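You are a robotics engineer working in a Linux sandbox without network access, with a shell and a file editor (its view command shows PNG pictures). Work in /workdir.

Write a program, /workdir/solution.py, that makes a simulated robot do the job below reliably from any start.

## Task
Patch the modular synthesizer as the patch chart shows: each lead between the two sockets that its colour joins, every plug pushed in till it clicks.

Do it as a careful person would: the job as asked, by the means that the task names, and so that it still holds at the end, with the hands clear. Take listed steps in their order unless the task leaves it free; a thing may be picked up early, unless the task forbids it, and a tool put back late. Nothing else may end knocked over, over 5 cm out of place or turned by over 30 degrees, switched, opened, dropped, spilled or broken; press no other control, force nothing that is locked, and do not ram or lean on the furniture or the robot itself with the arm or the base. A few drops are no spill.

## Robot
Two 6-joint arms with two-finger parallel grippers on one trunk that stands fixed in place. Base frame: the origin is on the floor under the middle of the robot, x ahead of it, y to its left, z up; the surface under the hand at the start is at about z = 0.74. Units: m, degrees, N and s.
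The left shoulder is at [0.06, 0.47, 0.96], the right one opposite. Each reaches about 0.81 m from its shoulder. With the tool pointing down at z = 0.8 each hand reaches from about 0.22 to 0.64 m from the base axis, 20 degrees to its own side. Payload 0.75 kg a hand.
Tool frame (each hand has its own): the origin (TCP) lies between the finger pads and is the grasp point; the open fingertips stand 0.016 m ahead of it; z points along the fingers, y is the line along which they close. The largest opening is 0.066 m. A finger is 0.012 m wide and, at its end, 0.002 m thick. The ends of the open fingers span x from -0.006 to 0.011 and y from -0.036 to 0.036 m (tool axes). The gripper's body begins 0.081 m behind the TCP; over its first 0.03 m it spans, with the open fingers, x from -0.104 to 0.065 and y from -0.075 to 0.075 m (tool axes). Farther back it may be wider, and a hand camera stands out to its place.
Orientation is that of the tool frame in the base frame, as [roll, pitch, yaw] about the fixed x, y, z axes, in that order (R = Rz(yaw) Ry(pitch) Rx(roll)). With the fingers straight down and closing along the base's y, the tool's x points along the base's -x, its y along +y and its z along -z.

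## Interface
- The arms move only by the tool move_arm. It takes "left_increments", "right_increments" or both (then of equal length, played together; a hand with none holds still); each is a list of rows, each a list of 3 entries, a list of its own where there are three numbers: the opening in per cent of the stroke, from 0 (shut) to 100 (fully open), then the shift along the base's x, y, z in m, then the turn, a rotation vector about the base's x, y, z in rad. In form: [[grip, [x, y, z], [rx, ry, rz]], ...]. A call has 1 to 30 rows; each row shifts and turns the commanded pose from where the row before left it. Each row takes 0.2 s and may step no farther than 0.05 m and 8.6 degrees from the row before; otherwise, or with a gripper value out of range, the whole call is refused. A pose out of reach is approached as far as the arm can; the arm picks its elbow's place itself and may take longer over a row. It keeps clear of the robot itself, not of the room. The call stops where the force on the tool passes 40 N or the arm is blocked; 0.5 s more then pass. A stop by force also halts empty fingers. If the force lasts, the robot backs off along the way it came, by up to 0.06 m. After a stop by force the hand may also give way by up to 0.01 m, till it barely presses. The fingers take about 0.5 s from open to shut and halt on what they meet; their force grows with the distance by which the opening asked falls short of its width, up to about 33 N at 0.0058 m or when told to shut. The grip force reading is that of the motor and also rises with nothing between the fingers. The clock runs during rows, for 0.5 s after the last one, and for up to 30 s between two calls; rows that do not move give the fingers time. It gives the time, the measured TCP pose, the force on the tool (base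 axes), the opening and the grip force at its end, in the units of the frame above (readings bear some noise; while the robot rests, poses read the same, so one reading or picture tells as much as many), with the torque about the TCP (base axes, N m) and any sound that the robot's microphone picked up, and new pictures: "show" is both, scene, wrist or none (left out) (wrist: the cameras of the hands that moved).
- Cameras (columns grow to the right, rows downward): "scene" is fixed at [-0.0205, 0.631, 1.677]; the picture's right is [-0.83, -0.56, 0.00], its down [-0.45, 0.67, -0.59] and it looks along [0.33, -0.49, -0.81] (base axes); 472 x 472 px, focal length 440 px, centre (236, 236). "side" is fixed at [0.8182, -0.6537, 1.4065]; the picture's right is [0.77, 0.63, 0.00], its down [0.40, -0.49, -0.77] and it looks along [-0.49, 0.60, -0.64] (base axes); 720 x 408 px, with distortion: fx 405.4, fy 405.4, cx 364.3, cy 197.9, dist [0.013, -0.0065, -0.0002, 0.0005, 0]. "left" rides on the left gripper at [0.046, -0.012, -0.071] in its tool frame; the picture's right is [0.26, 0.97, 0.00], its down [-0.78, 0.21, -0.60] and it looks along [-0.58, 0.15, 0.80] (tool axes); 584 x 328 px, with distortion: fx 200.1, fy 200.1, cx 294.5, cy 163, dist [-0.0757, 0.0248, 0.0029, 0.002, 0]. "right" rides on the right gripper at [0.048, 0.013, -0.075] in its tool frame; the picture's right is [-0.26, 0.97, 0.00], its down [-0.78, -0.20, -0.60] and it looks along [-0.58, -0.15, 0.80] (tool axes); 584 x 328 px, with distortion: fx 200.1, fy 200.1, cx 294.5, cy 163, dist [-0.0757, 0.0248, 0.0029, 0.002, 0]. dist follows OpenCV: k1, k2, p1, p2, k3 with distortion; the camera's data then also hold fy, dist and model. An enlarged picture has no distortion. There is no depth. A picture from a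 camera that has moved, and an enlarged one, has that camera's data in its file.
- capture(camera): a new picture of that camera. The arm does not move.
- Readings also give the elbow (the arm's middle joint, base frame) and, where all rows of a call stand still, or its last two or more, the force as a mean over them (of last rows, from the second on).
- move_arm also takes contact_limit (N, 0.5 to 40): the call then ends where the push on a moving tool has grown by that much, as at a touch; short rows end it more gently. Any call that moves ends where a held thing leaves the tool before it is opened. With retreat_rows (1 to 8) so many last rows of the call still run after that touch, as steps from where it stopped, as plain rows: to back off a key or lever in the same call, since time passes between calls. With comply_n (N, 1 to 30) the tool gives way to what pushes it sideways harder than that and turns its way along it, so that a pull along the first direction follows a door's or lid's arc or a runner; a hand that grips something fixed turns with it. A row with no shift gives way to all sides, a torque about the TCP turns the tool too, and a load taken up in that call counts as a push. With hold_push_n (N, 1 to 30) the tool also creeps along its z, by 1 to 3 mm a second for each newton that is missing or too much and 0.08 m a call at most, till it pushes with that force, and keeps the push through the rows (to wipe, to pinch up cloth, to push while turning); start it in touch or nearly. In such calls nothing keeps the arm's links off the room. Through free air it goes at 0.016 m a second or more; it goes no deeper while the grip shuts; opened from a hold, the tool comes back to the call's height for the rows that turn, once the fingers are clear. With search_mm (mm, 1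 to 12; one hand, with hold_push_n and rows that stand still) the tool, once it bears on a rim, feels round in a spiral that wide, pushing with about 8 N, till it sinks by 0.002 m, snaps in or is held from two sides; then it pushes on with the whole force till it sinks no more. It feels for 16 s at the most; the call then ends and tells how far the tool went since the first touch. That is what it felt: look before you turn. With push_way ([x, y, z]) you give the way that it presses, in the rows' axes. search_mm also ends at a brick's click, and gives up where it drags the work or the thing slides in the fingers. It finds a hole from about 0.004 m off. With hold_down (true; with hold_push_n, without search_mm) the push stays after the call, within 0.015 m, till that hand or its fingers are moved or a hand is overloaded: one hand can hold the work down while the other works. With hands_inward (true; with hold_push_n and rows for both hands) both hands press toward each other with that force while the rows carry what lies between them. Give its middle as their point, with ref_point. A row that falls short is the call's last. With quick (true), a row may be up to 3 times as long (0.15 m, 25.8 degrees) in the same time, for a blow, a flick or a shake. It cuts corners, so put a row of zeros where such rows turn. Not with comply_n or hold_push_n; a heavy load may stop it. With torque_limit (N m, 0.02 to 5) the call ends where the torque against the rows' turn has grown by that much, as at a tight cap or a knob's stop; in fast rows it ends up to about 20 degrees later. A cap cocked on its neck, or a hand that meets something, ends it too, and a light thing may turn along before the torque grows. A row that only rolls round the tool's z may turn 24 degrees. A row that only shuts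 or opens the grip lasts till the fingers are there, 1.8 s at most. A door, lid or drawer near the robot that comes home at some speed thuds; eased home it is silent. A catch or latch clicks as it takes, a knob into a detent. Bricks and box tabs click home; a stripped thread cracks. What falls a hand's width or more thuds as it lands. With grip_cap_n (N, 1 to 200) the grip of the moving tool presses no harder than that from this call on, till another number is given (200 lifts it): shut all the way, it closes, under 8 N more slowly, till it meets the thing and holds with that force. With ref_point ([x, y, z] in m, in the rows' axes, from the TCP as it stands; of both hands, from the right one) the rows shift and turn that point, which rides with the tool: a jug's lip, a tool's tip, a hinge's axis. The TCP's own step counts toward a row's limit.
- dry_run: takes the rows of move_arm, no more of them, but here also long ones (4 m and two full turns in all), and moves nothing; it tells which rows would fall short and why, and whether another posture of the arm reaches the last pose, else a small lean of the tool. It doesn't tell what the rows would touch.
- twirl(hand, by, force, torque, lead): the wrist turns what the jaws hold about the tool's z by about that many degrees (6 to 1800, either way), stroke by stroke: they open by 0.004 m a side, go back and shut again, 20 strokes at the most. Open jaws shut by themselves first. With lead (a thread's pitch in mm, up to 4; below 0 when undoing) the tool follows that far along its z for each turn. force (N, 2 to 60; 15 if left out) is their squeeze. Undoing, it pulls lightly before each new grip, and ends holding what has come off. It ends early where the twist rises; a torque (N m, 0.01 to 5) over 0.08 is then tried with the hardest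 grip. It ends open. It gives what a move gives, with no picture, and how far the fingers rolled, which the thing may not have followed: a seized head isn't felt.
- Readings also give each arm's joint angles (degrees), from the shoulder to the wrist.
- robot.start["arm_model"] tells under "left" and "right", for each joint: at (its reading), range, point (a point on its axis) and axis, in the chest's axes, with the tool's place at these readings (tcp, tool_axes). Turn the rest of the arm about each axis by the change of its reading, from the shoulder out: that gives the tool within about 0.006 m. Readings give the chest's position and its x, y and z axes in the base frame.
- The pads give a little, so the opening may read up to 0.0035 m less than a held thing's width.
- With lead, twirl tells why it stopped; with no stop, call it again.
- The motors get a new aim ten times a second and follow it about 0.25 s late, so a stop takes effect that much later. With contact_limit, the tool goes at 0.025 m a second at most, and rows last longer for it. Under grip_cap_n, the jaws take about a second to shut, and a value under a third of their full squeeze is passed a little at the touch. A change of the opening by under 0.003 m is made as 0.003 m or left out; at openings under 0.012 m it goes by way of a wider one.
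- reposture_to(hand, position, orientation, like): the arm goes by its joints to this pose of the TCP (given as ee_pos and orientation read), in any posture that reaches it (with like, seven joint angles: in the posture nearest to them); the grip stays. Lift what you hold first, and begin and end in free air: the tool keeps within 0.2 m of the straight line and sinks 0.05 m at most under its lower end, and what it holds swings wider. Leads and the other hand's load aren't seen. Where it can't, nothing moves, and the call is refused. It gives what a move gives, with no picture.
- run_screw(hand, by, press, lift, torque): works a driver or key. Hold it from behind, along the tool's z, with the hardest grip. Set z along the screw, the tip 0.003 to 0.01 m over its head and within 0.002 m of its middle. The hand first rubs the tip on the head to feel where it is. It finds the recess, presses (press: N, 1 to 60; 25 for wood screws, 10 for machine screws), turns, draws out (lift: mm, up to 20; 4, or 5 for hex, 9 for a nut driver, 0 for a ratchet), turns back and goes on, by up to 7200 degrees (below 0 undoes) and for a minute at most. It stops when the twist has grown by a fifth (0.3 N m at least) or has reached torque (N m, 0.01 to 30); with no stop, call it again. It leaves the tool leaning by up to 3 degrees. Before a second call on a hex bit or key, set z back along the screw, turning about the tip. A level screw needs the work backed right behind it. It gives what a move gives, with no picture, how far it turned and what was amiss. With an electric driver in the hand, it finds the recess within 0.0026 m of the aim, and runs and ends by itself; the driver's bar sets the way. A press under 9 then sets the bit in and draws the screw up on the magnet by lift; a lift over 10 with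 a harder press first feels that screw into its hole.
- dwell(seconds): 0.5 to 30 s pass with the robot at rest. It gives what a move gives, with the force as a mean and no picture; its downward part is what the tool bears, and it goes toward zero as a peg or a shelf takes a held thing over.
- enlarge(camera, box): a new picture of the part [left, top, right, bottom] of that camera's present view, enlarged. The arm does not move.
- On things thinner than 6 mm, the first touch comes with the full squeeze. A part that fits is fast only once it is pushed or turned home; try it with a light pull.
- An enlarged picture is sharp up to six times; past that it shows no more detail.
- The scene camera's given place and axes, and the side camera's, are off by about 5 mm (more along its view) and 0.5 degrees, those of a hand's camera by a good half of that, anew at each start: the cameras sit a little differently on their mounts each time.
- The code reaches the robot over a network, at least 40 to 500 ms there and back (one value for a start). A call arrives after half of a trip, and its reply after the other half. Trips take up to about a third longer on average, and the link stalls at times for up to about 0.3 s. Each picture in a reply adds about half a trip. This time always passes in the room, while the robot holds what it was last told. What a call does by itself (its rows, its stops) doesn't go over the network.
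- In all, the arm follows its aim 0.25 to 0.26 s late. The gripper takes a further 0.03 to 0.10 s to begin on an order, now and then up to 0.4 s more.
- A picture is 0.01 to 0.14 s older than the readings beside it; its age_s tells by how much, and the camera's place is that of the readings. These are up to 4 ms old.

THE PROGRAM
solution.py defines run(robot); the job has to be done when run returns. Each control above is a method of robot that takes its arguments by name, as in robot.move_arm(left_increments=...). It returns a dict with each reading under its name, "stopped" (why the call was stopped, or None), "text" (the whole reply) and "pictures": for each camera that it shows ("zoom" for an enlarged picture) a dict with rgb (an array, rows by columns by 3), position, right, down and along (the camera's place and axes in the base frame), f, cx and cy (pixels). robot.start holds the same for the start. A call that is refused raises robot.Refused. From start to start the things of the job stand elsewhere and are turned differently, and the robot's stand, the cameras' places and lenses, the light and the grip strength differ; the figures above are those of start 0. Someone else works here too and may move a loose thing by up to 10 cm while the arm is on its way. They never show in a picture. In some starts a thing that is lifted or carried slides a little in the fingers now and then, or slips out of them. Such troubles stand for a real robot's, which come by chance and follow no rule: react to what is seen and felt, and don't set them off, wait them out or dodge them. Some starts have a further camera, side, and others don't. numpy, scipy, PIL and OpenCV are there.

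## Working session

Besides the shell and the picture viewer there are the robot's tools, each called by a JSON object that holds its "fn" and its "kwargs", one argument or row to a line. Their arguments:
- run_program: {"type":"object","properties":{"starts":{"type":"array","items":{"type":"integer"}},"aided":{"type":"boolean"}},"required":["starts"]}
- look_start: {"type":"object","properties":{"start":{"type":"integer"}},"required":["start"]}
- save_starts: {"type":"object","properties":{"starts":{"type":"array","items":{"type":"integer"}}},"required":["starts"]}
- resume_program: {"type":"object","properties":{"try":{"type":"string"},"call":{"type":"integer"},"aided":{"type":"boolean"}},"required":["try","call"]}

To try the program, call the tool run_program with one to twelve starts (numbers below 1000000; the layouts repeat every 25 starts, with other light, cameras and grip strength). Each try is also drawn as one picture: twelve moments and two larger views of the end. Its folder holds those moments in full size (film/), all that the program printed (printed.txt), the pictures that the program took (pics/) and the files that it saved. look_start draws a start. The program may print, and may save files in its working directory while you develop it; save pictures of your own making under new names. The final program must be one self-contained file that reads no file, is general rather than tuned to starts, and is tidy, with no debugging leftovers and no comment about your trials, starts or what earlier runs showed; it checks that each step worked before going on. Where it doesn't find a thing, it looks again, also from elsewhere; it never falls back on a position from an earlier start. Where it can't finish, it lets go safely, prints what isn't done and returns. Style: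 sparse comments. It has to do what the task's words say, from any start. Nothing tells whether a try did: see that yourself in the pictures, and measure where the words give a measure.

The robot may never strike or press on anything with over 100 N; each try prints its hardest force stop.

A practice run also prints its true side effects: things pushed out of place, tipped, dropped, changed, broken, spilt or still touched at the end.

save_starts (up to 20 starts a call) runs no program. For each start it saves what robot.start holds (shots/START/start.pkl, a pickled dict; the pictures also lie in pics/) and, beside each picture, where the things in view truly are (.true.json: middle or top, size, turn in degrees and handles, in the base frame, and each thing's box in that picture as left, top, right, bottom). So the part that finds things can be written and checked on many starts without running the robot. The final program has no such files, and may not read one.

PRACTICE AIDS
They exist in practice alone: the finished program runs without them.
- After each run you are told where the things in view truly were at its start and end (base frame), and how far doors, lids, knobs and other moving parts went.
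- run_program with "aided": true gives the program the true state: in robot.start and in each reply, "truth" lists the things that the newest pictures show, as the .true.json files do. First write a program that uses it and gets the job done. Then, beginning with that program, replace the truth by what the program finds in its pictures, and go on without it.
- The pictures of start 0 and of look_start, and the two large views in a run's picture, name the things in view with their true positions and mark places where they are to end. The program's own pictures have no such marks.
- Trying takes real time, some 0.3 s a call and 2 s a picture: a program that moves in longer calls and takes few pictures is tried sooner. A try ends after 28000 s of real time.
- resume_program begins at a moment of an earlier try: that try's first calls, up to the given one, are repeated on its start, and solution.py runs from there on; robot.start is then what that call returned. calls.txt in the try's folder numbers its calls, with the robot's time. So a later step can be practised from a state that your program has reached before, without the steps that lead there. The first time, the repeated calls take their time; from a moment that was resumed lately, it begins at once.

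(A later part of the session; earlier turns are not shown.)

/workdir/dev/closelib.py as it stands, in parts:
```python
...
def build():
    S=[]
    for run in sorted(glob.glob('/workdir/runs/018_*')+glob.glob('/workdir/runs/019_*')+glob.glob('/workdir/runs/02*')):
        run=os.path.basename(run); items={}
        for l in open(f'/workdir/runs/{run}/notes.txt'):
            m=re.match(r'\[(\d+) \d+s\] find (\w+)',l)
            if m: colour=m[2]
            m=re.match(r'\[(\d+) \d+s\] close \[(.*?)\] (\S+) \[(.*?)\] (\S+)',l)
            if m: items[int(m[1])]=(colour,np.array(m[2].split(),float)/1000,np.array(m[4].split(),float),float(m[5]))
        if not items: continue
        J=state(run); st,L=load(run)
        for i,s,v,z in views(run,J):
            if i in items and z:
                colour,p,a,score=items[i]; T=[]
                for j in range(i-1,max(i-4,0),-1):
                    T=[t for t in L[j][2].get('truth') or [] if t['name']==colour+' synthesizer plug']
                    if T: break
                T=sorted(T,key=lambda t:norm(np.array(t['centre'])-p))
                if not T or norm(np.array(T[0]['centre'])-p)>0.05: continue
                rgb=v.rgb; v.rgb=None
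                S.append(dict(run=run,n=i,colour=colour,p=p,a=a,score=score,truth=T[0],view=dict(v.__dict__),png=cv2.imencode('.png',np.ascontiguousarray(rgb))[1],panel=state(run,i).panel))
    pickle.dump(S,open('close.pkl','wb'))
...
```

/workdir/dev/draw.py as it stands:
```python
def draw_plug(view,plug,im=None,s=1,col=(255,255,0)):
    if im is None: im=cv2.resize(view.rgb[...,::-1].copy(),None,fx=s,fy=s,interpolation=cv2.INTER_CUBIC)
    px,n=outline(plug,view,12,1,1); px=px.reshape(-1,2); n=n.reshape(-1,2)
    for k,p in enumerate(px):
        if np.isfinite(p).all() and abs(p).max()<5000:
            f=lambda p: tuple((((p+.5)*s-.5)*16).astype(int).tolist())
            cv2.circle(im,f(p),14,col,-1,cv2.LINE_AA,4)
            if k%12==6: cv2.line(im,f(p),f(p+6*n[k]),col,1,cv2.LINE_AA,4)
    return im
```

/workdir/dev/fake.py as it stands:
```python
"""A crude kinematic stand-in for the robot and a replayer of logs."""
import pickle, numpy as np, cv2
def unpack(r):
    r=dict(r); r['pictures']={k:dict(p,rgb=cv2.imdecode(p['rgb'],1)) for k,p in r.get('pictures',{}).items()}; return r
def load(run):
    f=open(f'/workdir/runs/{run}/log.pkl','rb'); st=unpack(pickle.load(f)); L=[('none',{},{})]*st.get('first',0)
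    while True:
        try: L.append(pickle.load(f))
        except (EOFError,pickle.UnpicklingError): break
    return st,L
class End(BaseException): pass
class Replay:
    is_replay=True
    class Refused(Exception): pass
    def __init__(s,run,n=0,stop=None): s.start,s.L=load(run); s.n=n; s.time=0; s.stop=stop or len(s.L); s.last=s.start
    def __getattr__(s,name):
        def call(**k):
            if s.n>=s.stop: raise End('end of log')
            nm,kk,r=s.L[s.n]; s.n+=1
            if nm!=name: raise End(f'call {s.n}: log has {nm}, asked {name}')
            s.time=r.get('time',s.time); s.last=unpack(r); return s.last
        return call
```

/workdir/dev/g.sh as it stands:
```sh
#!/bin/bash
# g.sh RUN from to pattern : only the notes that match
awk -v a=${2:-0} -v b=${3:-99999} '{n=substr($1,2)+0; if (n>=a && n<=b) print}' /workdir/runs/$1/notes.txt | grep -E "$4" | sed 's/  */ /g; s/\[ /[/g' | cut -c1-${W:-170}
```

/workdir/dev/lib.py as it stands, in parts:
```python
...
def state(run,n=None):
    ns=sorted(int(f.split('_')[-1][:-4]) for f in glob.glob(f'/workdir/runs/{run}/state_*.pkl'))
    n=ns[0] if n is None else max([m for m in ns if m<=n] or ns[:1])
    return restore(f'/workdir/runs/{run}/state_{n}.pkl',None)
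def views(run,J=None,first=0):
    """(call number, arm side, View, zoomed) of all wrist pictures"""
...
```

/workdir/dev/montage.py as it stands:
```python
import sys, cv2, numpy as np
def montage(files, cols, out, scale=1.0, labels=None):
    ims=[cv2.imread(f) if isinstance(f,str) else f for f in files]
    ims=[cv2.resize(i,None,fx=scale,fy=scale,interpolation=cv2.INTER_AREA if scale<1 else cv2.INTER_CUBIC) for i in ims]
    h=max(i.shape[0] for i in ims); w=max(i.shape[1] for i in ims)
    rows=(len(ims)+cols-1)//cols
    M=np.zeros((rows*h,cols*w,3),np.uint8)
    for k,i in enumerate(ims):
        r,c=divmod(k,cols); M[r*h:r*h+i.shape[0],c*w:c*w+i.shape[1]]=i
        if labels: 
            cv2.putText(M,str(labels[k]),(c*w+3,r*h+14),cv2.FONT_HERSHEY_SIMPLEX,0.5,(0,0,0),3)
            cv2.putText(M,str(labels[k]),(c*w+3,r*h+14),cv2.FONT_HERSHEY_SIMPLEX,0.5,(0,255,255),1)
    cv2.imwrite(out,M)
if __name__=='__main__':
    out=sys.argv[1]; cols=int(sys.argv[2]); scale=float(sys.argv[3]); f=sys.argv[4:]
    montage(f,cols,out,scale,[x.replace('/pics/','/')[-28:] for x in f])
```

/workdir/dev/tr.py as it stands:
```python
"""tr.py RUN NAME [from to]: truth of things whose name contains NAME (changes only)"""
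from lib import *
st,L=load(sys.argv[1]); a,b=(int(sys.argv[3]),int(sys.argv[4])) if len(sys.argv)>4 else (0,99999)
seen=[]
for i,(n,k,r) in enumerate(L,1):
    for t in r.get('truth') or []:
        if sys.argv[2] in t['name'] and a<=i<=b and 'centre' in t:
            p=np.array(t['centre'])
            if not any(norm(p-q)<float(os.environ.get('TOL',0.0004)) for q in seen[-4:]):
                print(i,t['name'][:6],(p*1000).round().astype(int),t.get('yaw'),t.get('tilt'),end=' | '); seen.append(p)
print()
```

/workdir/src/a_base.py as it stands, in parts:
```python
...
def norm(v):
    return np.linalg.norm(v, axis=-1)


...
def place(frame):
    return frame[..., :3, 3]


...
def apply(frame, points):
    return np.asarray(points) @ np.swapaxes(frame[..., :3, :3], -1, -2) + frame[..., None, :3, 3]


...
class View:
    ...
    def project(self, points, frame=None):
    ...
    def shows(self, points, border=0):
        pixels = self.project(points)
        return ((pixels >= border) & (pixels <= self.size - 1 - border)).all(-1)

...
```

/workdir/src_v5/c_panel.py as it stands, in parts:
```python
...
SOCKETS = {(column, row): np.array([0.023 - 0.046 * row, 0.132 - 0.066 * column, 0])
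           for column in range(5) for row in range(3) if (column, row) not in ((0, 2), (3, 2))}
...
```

View /workdir/view/m1.png

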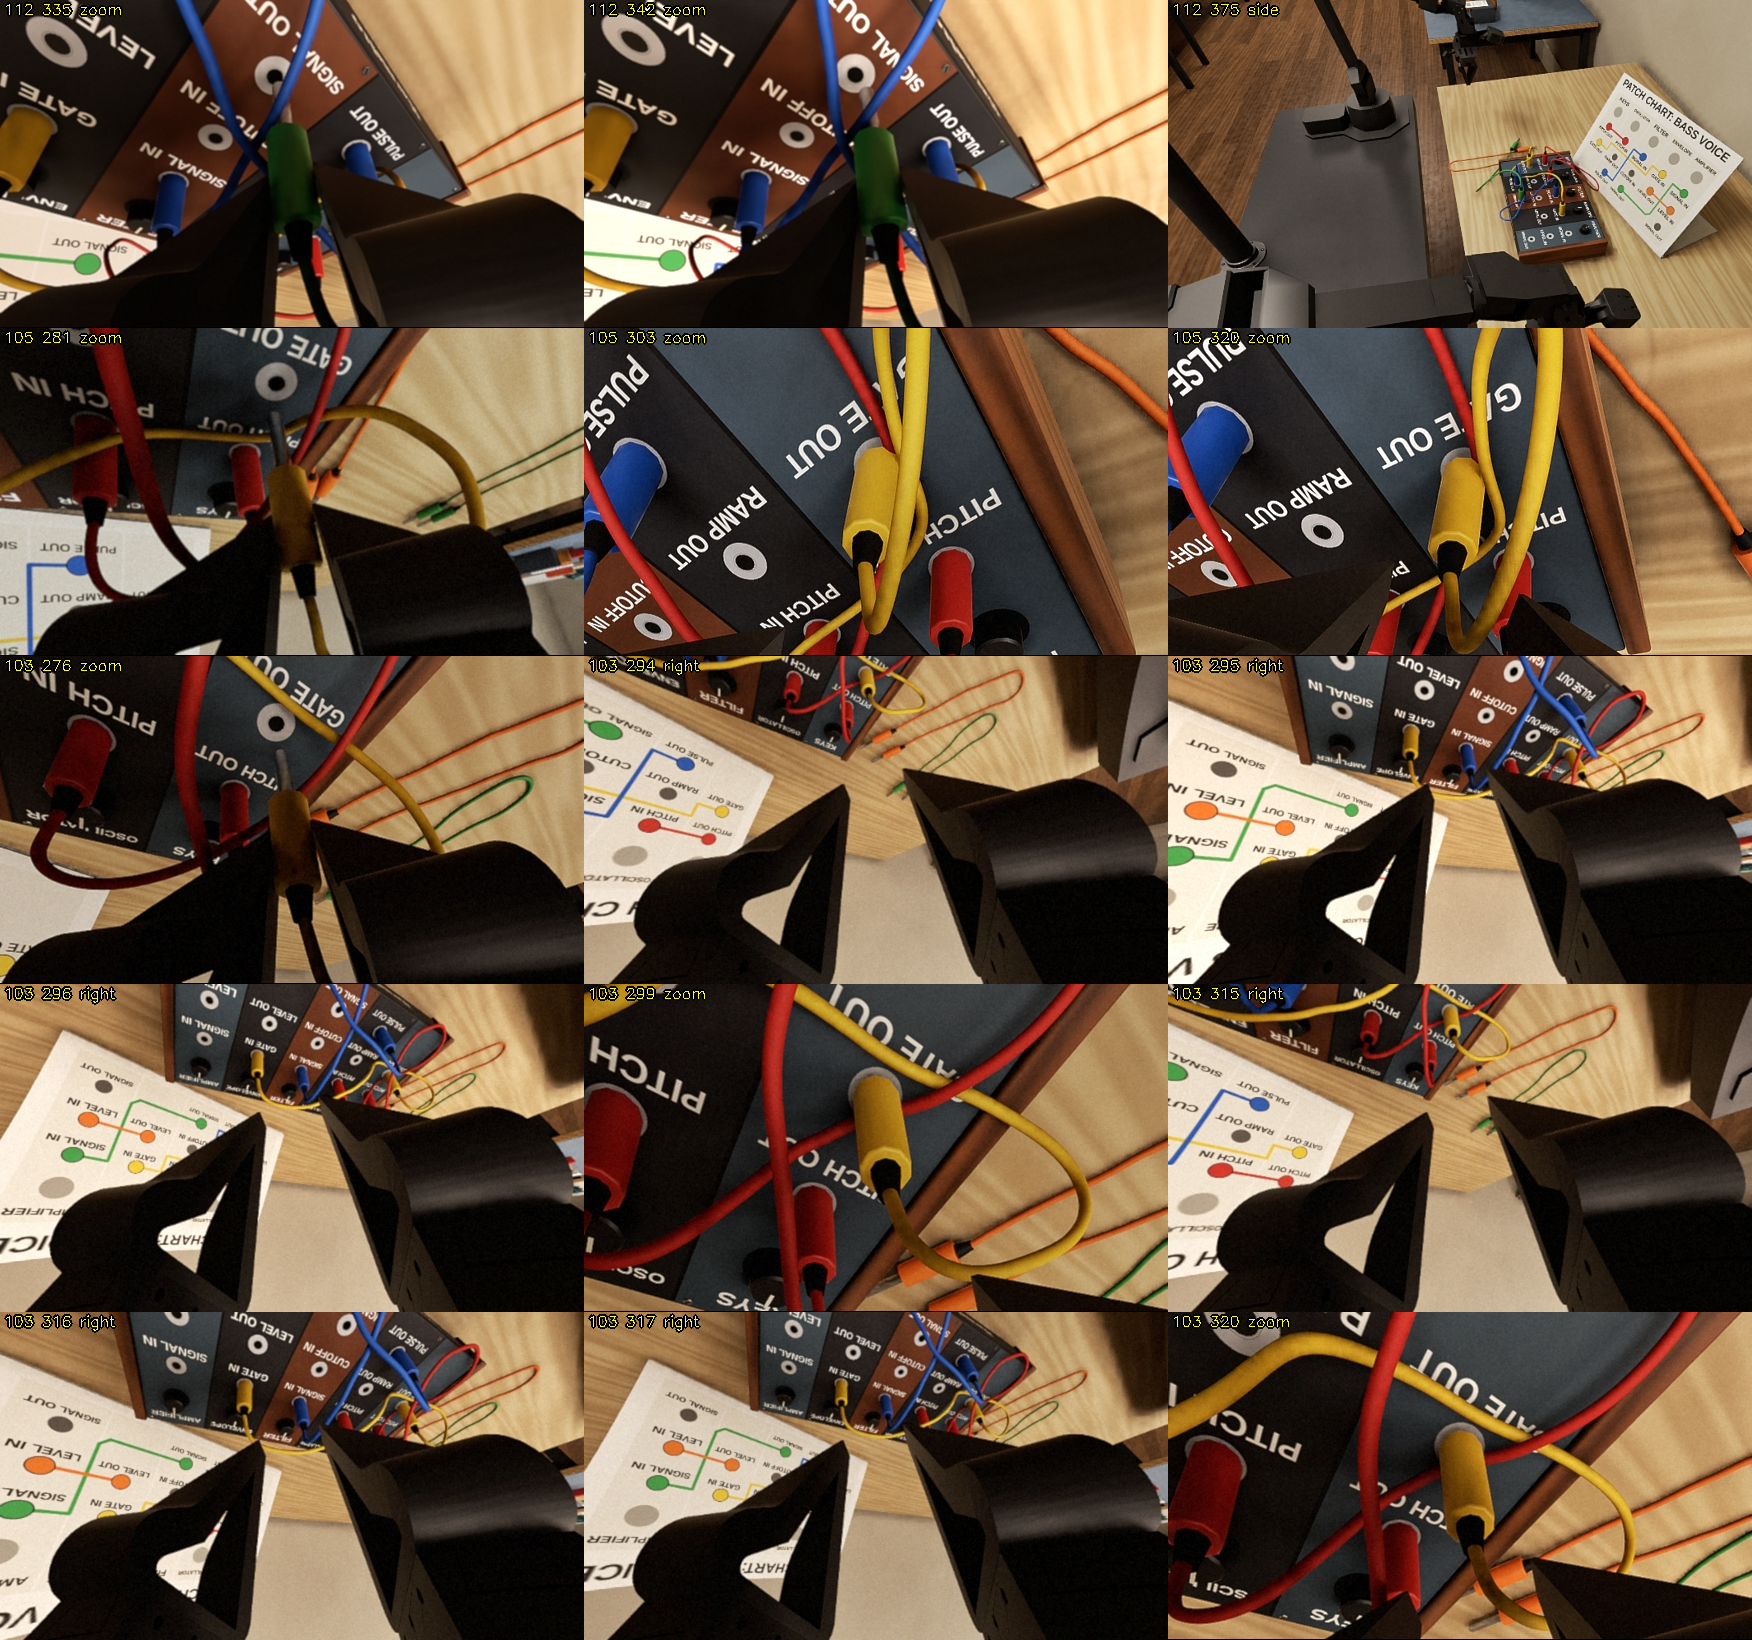

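```bash
cd /workdir/dev; export OMP_NUM_THREADS=1 OPENBLAS_NUM_THREADS=1; W=90 ./g.sh 020_start103 320 366 'TROUBLE|press|rebound|stands|on boot|sweep|ring |down' | tr '\n' ';'; echo; echo; W=70 ./g.sh 020_start104 460 548 'TROUBLE|press|rebound|stands \(3, 1|on boot|sweep|ring |down'| tr '\n' ';'; echo; TOL=0.0009 python3 tr.py 020_start104 "orange synthesizer plug" 470 548| tr '|' '\n' | grep -- '-1[56][0-9]' | tr '\n' '|' | cut -c1-900; echo; grep -h -c sweep ../runs/020_*/notes.txt | tr '\n' ' '; python3 - <<'E'
from lib import *
import re
st,L=load('020_start104')
for i in range(470,500):
    for l in L[i-1][2]['text'].split('\n'):
        if l.startswith('heard'): print(i,l)
for run in sorted(glob.glob('/workdir/runs/020_*')+glob.glob('/workdir/runs/019_*')):
    out=[];cur=None
    for l in open(run+'/notes.txt'):
        m=re.search(r'insert plan (\w+) (\(\d, \d\))',l)
        if m: cur=m[2]
        if '] sweep' in l: out.append(cur.replace(' ',''))
    print(run[-12:],' '.join(out))
E
```

```text
[320 714s] stands (0, 1) [0.8 0.12 -2.39] 1.76;[324 722s] TROUBLE the plug did not click;[336 745s] ring [-0.06 0.35 0. ] 0.561372 tip [-0.03 0.52 15.22];[336 745s] sweep [-0.09 -1. 0. ] 6.63 17.00;[342 754s] ring [-0.12 0.39 0. ] 0.6474443 tip [1.64 -1.99 18.21];[342 754s] sweep [-0.1 -1. 0. ] 7.02 25.00;[349 765s] ring [-0.02 0.36 0. ] 0.7304067 tip [1.99 -2.63 19.42];[349 765s] sweep [-0.1 -1. 0. ] 7.02 35.00;[356 777s] ring [-0.16 0.59 0. ] 0.67226094 tip [2.31 -1.74 17.75];[359 782s] down [1.14 -0.09 28.21] [0.8 1. 2.5];[360 785s] press 2.50 [-0.12 -0.76 22.19] [2.2 3.7 2.4] 5;[361 788s] press 7 [-0.66 -1.25 15.26] [-2.4 -2.8 4.9] 5;[362 791s] press 12 [0.19 -0.75 9.32] [-0.4 -1.3 13.6] 5;[363 794s] press 17 [-0.22 -1.19 0.6 ] [2.1 4.7 15.4] 5;[364 797s] press 20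 [0.14 -0.38 -2.4 ] [-0.4 -0.6 24.9] 6;[365 799s] rebound 0.09 20;

[465 1005s] ring [0.28 0.57 0. ] 0.81666666 tip [-1.06 -3.43 12.17];[468 1010s] down [-0.86 -1.17 26.87] [0.8 -0.7 2.1];[469 1013s] press 2.50 [-1.03 -1.49 22.26] [-0.1 1. 3.2] 8;[470 1016s] press 7 [-1.08 -1.79 17.16] [0.5 0.7 6.9] 8;[471 1019s] press 12 [-0.75 -2.38 13.07] [2.4 0.5 14.8] 8;[472 1022s] press 17 [-0.33 -1.69 11.77] [-0.2 -1.6 25.8] 8;[473 1025s] press 20 [-0.43 -1.8 10.76] [-0.6 -0.9 26.5] 8;[474 1028s] press 23 [-0.61 -1.69 9.47] [-3. -1.1 27.3] 8;[475 1031s] press 25 [-0.87 -2.98 1.67] [3.1 2.9 19.4] 8;[476 1034s] press 25 [-0.72 -2.59 -2.43] [1.6 1. 26.8] 8;[477 1038s] press 25 [-0.58 -2.29 -6.22] [-0.6 -0.5 26. ] 8;[478 1039s] rebound -0.01 25;[485 1054s] stands (3, 1) [0.36 -0.64 -5.37] 1.39;[488 1059s] on boot 6.10;[489 1062s] press 6 [0.89 -0.55 6.58] [-0.5 -1.1 14. ] 8;[490 1065s] press 14 [0.89 -0.46 6.18] [1.4 -0.1 21. ] 8;[491 1068s] press 20 [0.19 -0.75 5.68] [0.1 -1.1 25. ] 8;[492 1072s] press 25 [0.29 -1.04 4.58] [-2.1 -1. 31.1] 8;[493 1075s] press 29 [0.1 -0.94 3.98] [-1.5 -1.5 36. ] 8;[494 1078s] press 32 [0.2 -0.84 3.18] [-0.7 -0.9 37.3] 9;[495 1080s] rebound 0.19 32;[516 1121s] ring [0.39 0.64 0. ] 0.8143704 tip [-1.51 -2.73 11.39];[518 1125s] down [-0.34 -0.46 27.38] [0.4 0.2 2.2];[519 1128s] press 2.50 [-0.99 -2.46 20.78] [0.8 -0.8 5.4] 9;[520 1131s] press 7 [-0.73 -1.97 13.69] [2.7 1.3 5.5] 9;[521 1134s] press 12 [-0.29 -1.19 10.49] [-0.2 -0.1 17.1] 9;[522 1137s] press 17 [-0.55 -0.8 5.39] [3.2 2.2 16.9] 9;[523 1140s] press 20 [-0.29 -0.51 -1.5 ] [4.3 2.8 19.2] 10;[524 1142s] rebound 0.10 20;[543 1172s] stands (3, 1) [-0.19 -0.67 -2.41] 1.81;
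470 orange [ 409 -159  823] -42.0 1 | 471 orange [ 409 -159  819] -42.0 0 | 472 orange [ 409 -159  818] -42.0 1 | 475 orange [ 409 -160  813] -42.0 1 | 476 orange [ 409 -159  811] -42.0 1 | 479 orange [ 409 -160  811] -42.0 1 | 490 orange [ 409 -159  811] -42.0 1 | 492 orange [ 409 -160  810] -43.0 1 | 495 orange [ 409 -159  810] -43.0 1 | 496 orange [ 409 -160  811] -44.0 1 | 510 orange [ 409 -160  811] -44.0 1 | 518 orange [ 409 -160  811] -44.0 1 | 522 orange [ 409 -160  811] -44.0 1 |

5 4 6 5 3 4 3 3 0 8 0 2 494 heard: snap
s/019_start4 (0,1) (0,1) (0,1) (2,2)
/019_start50 
s/019_start6 
s/019_start7 
020_start103 (0,1) (0,1) (0,1) (0,1) (2,2)
020_start104 (0,1) (2,2) (2,2) (2,2)
020_start105 (0,1) (0,1) (0,1) (0,1) (0,1) (0,1)
020_start106 (3,0) (3,0) (4,1) (4,1) (4,1)
020_start107 (2,2) (2,2) (2,2)
020_start109 (2,0) (2,2) (2,2) (3,1)
020_start112 (2,2) (2,2) (2,2)
020_start116 (2,2) (2,2) (2,2)
020_start118 
020_start121 (2,2) (2,2) (2,2) (2,2) (2,2) (2,2) (3,1) (3,1)
020_start122 
020_start124 (0,1) (0,1)
```

```bash
cd /workdir/dev; export OMP_NUM_THREADS=1 OPENBLAS_NUM_THREADS=1; grep -h guard ../runs/020_*/notes.txt | sed 's/  */ /g' | cut -c1-70 | tr '\n' ';'; echo; python3 - <<'E'
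from lib import *
for run,rng in (('020_start112',range(355,372)),):
    st,L=load(run)
    for i in rng:
        n,k,r=L[i-1]
        print(i,n,r.get('right_ee_pos'),r.get('right_force'),[(t['name'][0],t['top_z']) for t in r.get('truth') or [] if 'lead' in t['name']], (r.get('stopped') or '')[:40], r.get('right_joint angles',[0]*7)[3])
E
tail -12 ../runs/020_start105/notes.txt | cut -c1-150
```

```text
[768 1911s] guard right [351.09 97.35 896.19] [2. 2.4 1.3];[769 1913s] guard right [349.3 95.15 893.23] [2.3 4. 0.4];[771 1917s] guard right [347.19 94.37 900.53] [1.9 7.2 0.7];[772 1919s] guard right [346.89 92.71 897.82] [-3. -9.2 -0.9];[774 1924s] guard right [349.41 93.81 902.06] [-4.6 -4.6 0.2];[775 1926s] guard right [348.56 93.02 900.46] [-5.2 -5.9 0.2];[359 845s] guard right [416.11 41.02 891.45] [-4.9 -7. 0.3];[360 846s] guard right [416.32 40.06 891.19] [1.2 1.1 1. ];[362 850s] guard right [415.41 39.87 894.92] [1.1 1.2 0.5];[363 852s] guard right [415.41 39.68 895.01] [-1.3 -2.7 0.1];[365 857s] guard right [417.38 40.61 894.27] [ 8.5 8.4 -0.1];[366 859s] guard right [416.55 40.51 896.89] [-10.8 -9.5 0.4];[79 195s] guard left [474.25 34.61 930.54] [-3.7 3.8 0.3];
355 move_arm [0.4279, 0.0626, 0.8224] [-3.9, -6.1, 28.1] [('r', 0.876), ('y', 0.875), ('b', 0.869), ('g', 0.999), ('o', 0.747)]  51.7
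356 move_arm [0.4278, 0.0628, 0.8221] [1.3, 2.2, -1.7] [('r', 0.876), ('y', 0.875), ('b', 0.87), ('g', 0.998), ('o', 0.747)]  51.4
357 move_arm [0.4254, 0.0645, 0.8224] [1.4, 3.8, 1.6] [('r', 0.876), ('y', 0.875), ('b', 0.869), ('g', 0.998), ('o', 0.747)]  51.4
358 move_arm [0.4149, 0.0476, 0.8635] [6.8, 11.0, -1.9] [('r', 0.876), ('y', 0.875), ('b', 0.877), ('g', 0.998), ('o', 0.747)]  58.2
359 move_arm [0.4115, 0.0412, 0.8884] [-4.9, -7.0, 0.3] [('r', 0.876), ('y', 0.875), ('b', 0.877), ('g', 0.998), ('o', 0.747)] stopped in row 3 (right hand): the force 58.3
360 move_arm [0.4117, 0.0403, 0.8882] [1.2, 1.1, 1.0] [('r', 0.876), ('y', 0.875), ('b', 0.877), ('g', 0.998), ('o', 0.747)] stopped in row 2 (right hand): the force 58.7
361 move_arm [0.411, 0.0463, 0.9067] [-3.9, -12.3, 1.5] [('r', 0.876), ('y', 0.875), ('b', 0.877), ('g', 0.998), ('o', 0.747)]  45.9
362 move_arm [0.4106, 0.0453, 0.9052] [1.1, 1.2, 0.5] [('r', 0.876), ('y', 0.875), ('b', 0.877), ('g', 0.998), ('o', 0.747)] stopped in row 2 (right hand): the force 46.3
363 move_arm [0.4106, 0.0451, 0.9053] [-1.3, -2.7, 0.1] [('r', 0.876), ('y', 0.875), ('b', 0.877), ('g', 0.998), ('o', 0.747)] stopped in row 1 (right hand): the force 46.3
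364 move_arm [0.4073, 0.0406, 0.8844] [-8.5, -8.0, 0.2] [('r', 0.876), ('y', 0.875), ('b', 0.877), ('g', 0.998), ('o', 0.747)]  33.3
365 move_arm [0.4071, 0.0394, 0.8812] [8.5, 8.4, -0.1] [('r', 0.876), ('y', 0.875), ('b', 0.877), ('g', 0.998), ('o', 0.747)] stopped in row 2 (right hand): the force 34.0
366 move_arm [0.4063, 0.0393, 0.8838] [-10.8, -9.5, 0.4] [('r', 0.876), ('y', 0.875), ('b', 0.877), ('g', 0.998), ('o', 0.747)] stopped in row 1 (right hand): the force 34.3
367 reposture_to [0.4065, 0.0395, 0.8842] [-9.4, -8.0, 0.1] [('r', 0.876), ('y', 0.875), ('b', 0.877), ('g', 0.998), ('o', 0.747)]  34.2
368 move_arm [0.407, 0.0404, 0.8841] [-1.5, -1.4, 0.9] [('r', 0.876), ('y', 0.875), ('b', 0.877), ('g', 0.873), ('o', 0.747)]  34.3
369 move_arm [0.407, 0.0404, 0.8838] [-1.3, -2.3, 1.3] [('r', 0.876), ('y', 0.875), ('b', 0.877), ('g', 0.873), ('o', 0.748)]  34.3
370 move_arm [0.4069, 0.0404, 0.8837] [-1.3, -0.6, 1.2] [('r', 0.876), ('y', 0.875), ('b', 0.877), ('g', 0.872), ('o', 0.748)]  34.3
371 move_arm [0.4069, 0.0403, 0.8834] [-1.5, -1.1, 0.2] [('r', 0.876), ('y', 0.875), ('b', 0.877), ('g', 0.872), ('o', 0.748)]  34.3
[772 1919s] # stopped in row 1 (right hand): the force on the tool changed by as much as was asked; the commanded pose now lies on the row's line, as 
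[772 1919s] guard right [346.89  92.71 897.82] [-3.  -9.2 -0.9]
[773 1923s] # None ['stops so far: 6, the hardest at 40 N']
[773 1923s]    miss right [-1.98  0.36 -1.99] [-0.06  0.44 -0.16  0.57  0.48 -0.53] [ -8.8 -10.5   0. ]
[774 1924s] # stopped in row 2 (right hand): the force on the tool changed by as much as was asked; the commanded pose now lies on the row's line, as 
[774 1924s] guard right [349.41  93.81 902.06] [-4.6 -4.6  0.2]
[775 1926s] # stopped in row 1 (right hand): the force on the tool changed by as much as was asked; the commanded pose now lies on the row's line, as 
[775 1926s] guard right [348.56  93.02 900.46] [-5.2 -5.9  0.2]
[776 1927s] resync right [-0.    0.04 -0.1  -0.02  0.03  0.05]
[777 1932s] # None ['stops so far: 6, the hardest at 40 N']
[777 1932s]    miss right [-0.5  -0.18 -0.56] [ 0.08  0.13 -0.02 -0.06  0.17  0.48] [ 5.3  0.9 -0.1]
[777 1932s] DONE
```

```bash
cd /workdir/dev; export OMP_NUM_THREADS=1 OPENBLAS_NUM_THREADS=1; cat > pv.py <<'E'
"""pv.py RUN:call:key ... pictures near a socket with the axis marked at 0,15,30,45,60 mm"""
from lib import *
ims=[];lab=[]
for a in sys.argv[1:]:
    run,rng,key=a.split(':'); lo,hi=map(int,rng.split('-')); key=(int(key[0]),int(key[1])); J=state(run,hi)
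    for i,s,v,z in views(run,J):
        if lo<=i<=hi and s in('left','right'):
            p=apply(J.panel,SOCKETS[key]+np.outer([0,.015,.03,.045,.06],Z)); u=v.project(p)
            if np.isnan(u).any() or not v.shows(p[0],-30): continue
            r=v.f[0]*0.075/norm(p[2]-place(v.pose)); c=u[1]; k=210/r
            M=np.array([[k,0,210-k*c[0]],[0,k,170-k*c[1]]]); im=cv2.warpAffine(v.rgb[...,::-1].copy(),M,(420,340),flags=cv2.INTER_CUBIC)
            for q in u: cv2.circle(im,tuple((M@np.r_[q,1]).round().astype(int).tolist()),3,(255,0,255),-1)
            ims.append(im); lab.append(f'{run[-3:]} {i}')
montage(ims,4,'/workdir/view/m1.png',1.0,lab); print(lab)
E
python3 pv.py 020_start103:270-277:01 020_start105:268-282:01 020_start112:316-343:22 020_start104:460-486:31
```

```text
['103 276', '105 274', '105 276', '105 277', '105 279', '105 281', '112 318', '112 319', '112 321', '112 328', '112 335', '112 342', '104 462', '104 463', '104 465', '104 483', '104 485']
```

View /workdir/view/m1.png

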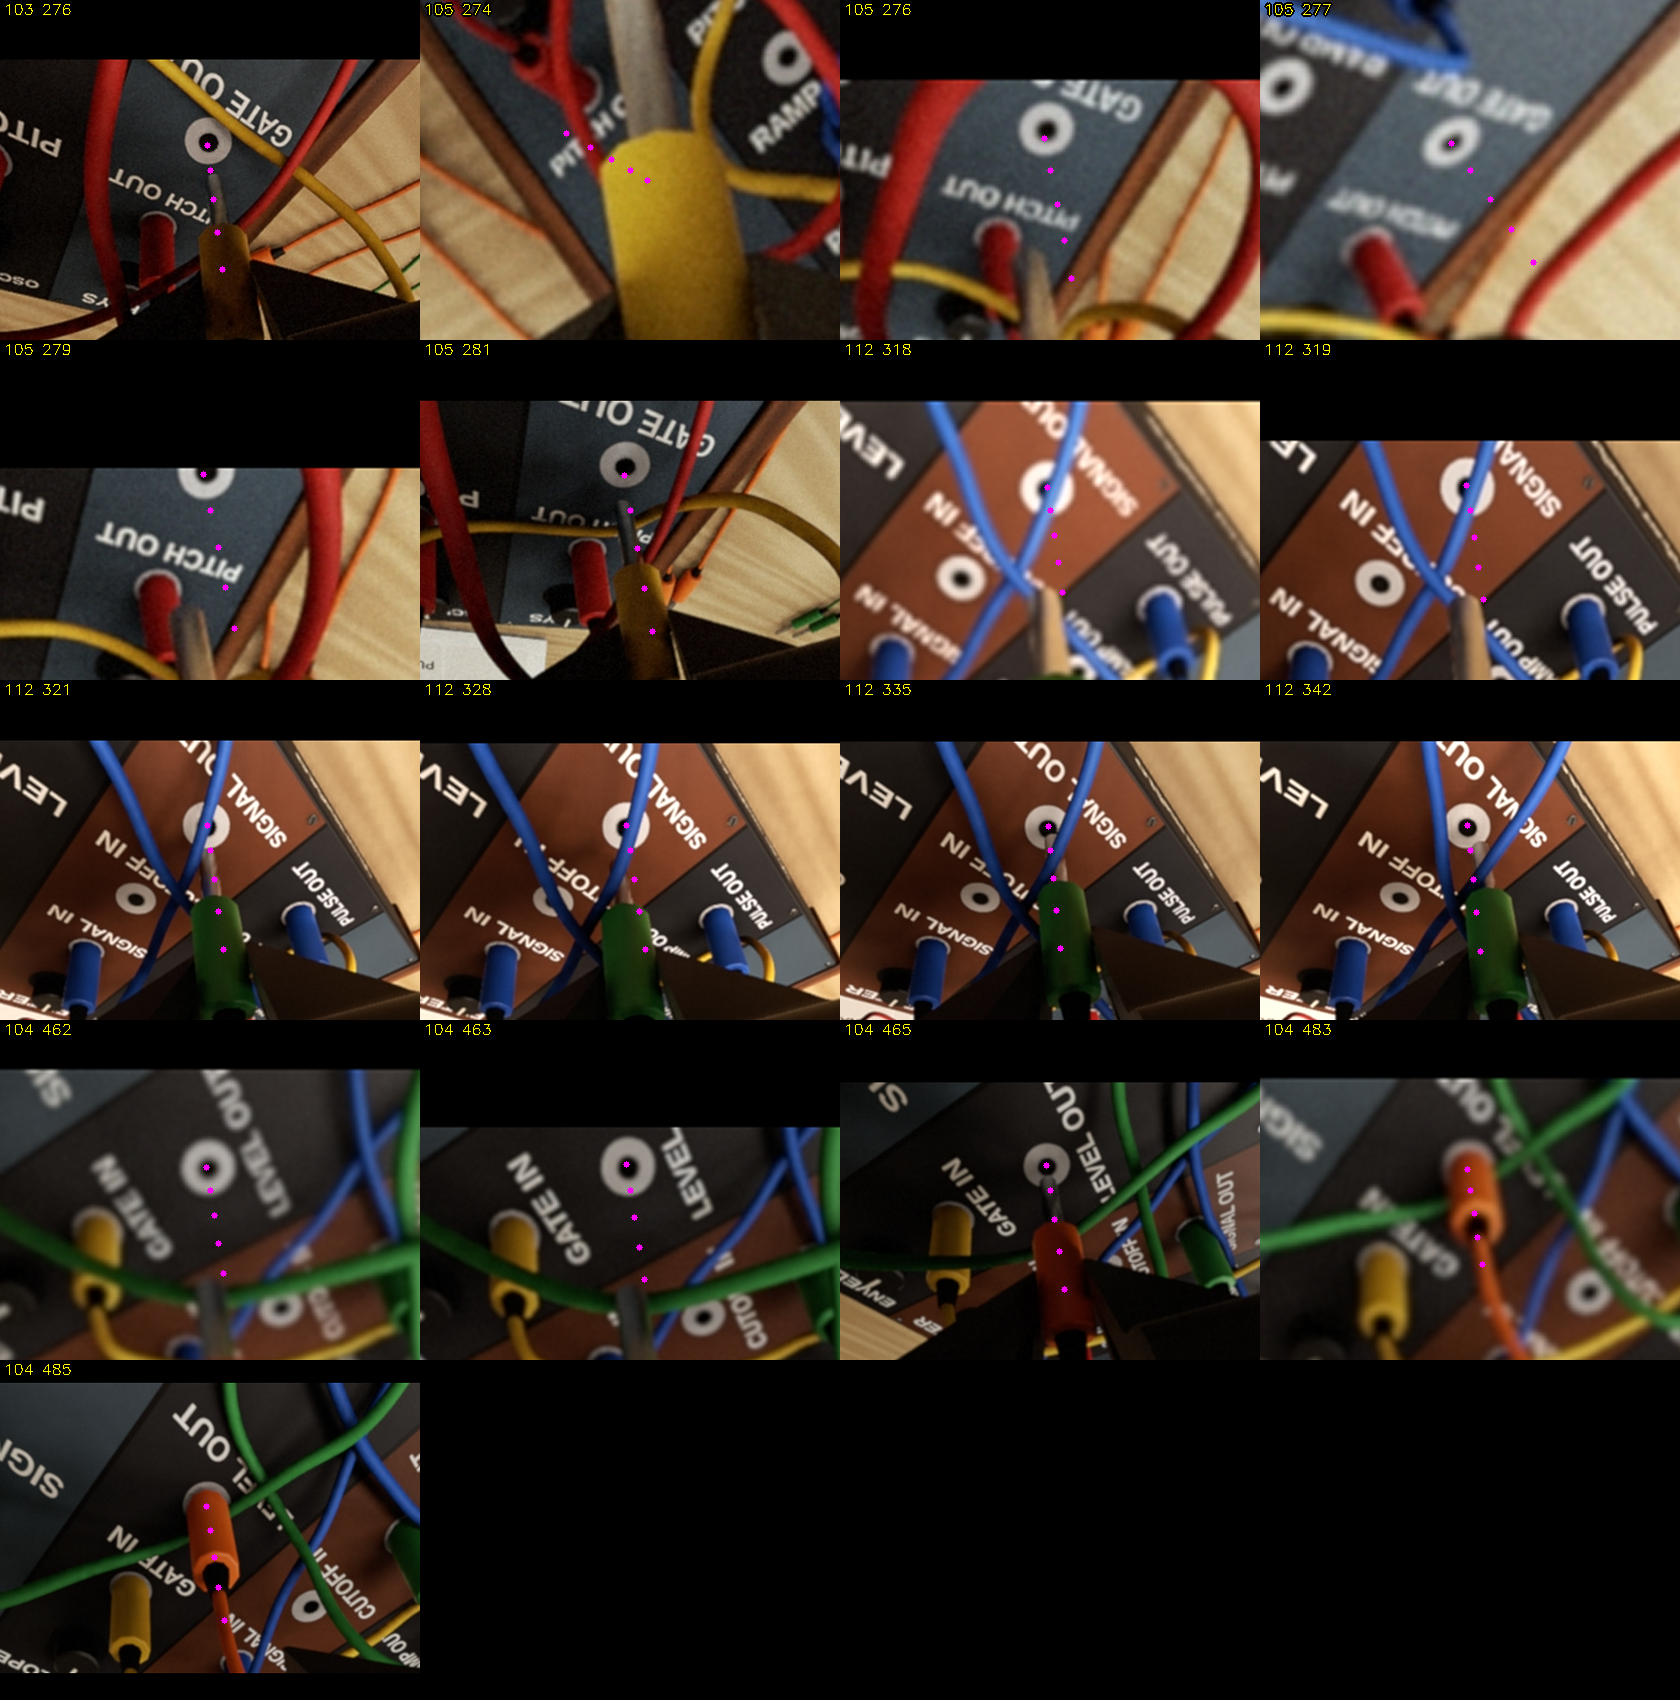

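```bash
cd /workdir/dev; export OMP_NUM_THREADS=1 OPENBLAS_NUM_THREADS=1; grep -h "review" ../runs/020_*/notes.txt | sed 's/^.*review//; s/, /,/g' | sort | uniq -c | sort -rn | awk '{$1=$1};1' | grep -E '\((0,0|1,0|0,1|3,0|1,2|2,0|2,2|4,0|3,1|4,1)\)' | tr '\n' ';'; echo; W=110 ./g.sh 020_start118 490 560 'TROUBLE|review|stands|find ' | head -24; echo; N=$(grep -m1 "left hand missed" ../runs/020_start107/notes.txt | sed 's/^\[//; s/ .*//'); W=150 ./g.sh 020_start107 $((N-10)) $((N+12)) 'TROUBLE|find |close|gripped|pick plan|raised' | tail -12;  TOL=0.002 python3 tr.py 020_start107 "green synthesizer plug" $((N-10)) $((N+2)) | cut -c1-400
```

```text
3 [(1,1),(1,2),(2,1)];3 [(0,0),(1,0),(1,1),(2,1)];2 [(1,0),(1,1),(2,1)];2 [(1,0),(1,1),(2,1),(4,2)];2 [(0,0),(1,0),(1,1),(2,1),(4,2)];1 [(1,1),(2,1),(2,2),(4,2)];1 [(1,1),(1,2),(2,1),(4,2)];1 [(0,0),(1,1),(2,1)];1 [(0,0),(1,1),(2,1),(4,0)];
[490 1084s] stands (1, 2) [0.09 0.7 -2.11] 1.57
[491 1084s] stands (1, 0) [-0.1 0.7 -1.7] 1.65
[492 1084s] stands (0, 0) [0.05 1.13 -1.87] 0.89
[493 1084s] stands (0, 1) [0.13 0.72 -1.53] 1.82
[494 1089s] review [(1, 1), (2, 1), (4, 2)]
[495 1089s] stands (0, 0) [-0.04 1.58 -2.6 ] 1.20
[497 1096s] review [(1, 1), (2, 1)]
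[498 1096s] stands (3, 0) [0.5 0.1 0.16] 0.86
[499 1096s] stands (4, 0) [0.14 -0.03 -0.06] 1.57
[500 1096s] stands (3, 1) [0.37 -0.27 -1.17] 1.68
[501 1096s] stands (4, 1) [0.28 -0.16 -0.77] 1.60
[502 1100s] review [(1, 1), (2, 1)]
[503 1100s] stands (3, 0) [0.26 -0.34 -0.87] 1.66
[507 1108s] find green [0.44 0.02 0.81] [] 0
[508 1114s] find green [0.4 0.32 0.75] [] 0
[511 1119s] find green [0.5 -0.04 0.81] [] 0
[513 1126s] find green [0.48 0.3 0.75] [] 0
[515 1129s] find green [0.28 0.28 0.75] [array([479.28, -35.94, 808.24])] 0
[517 1136s] TROUBLE the green plug is not where it was
[525 1150s] find green [0.48 -0.04 0.81] [] 1
[528 1159s] find green [0.44 0.02 0.81] [array([443.01, 9.04, 808.06])] 0
[531 1169s] TROUBLE the green plug is not where it was
[537 1183s] find green [0.44 0.02 0.81] [] 0
[538 1187s] find green [0.4 0.32 0.75] [] 0

[321 701s] find green [0.46 0.38 0.75] [array([417.53, 258.01, 747.25])] 0
[321 701s] pick plan left [0.08 -90.12] [8.51 34.35] 0.02 0.21 102 [-26.23 43.98 94.13 2.33 42.09 -95.13]
[321 701s] pick plan left [0.03 -91.64] [8.34 35.05] 0.02 0.21 0 [-25.37 43.94 94.25 0.08 41.84 -92.59]
[323 706s] raised [3.49 5.75]
[323 706s] pick plan left [-0.08 -91.66] [6.87 34.97] 0.02 0.17 70 [-25.34 43.73 94.64 2.38 41.65 -94.39]
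[323 706s] close [418.88 263.85 747.97] 739.99 [0.39 0.92 0.06] 1.05 plan 0.17 22.00
[326 711s] gripped left 2.80 [38.72 -1.67 7.36]
[328 714s] TROUBLE the left hand missed the plug
318 green  [ 419   70 1008] 110.0 71 | 318 green  [419 275 752] -26.0 95 | 328 green  [ 421   70 1007] 110.0 71 | 
```

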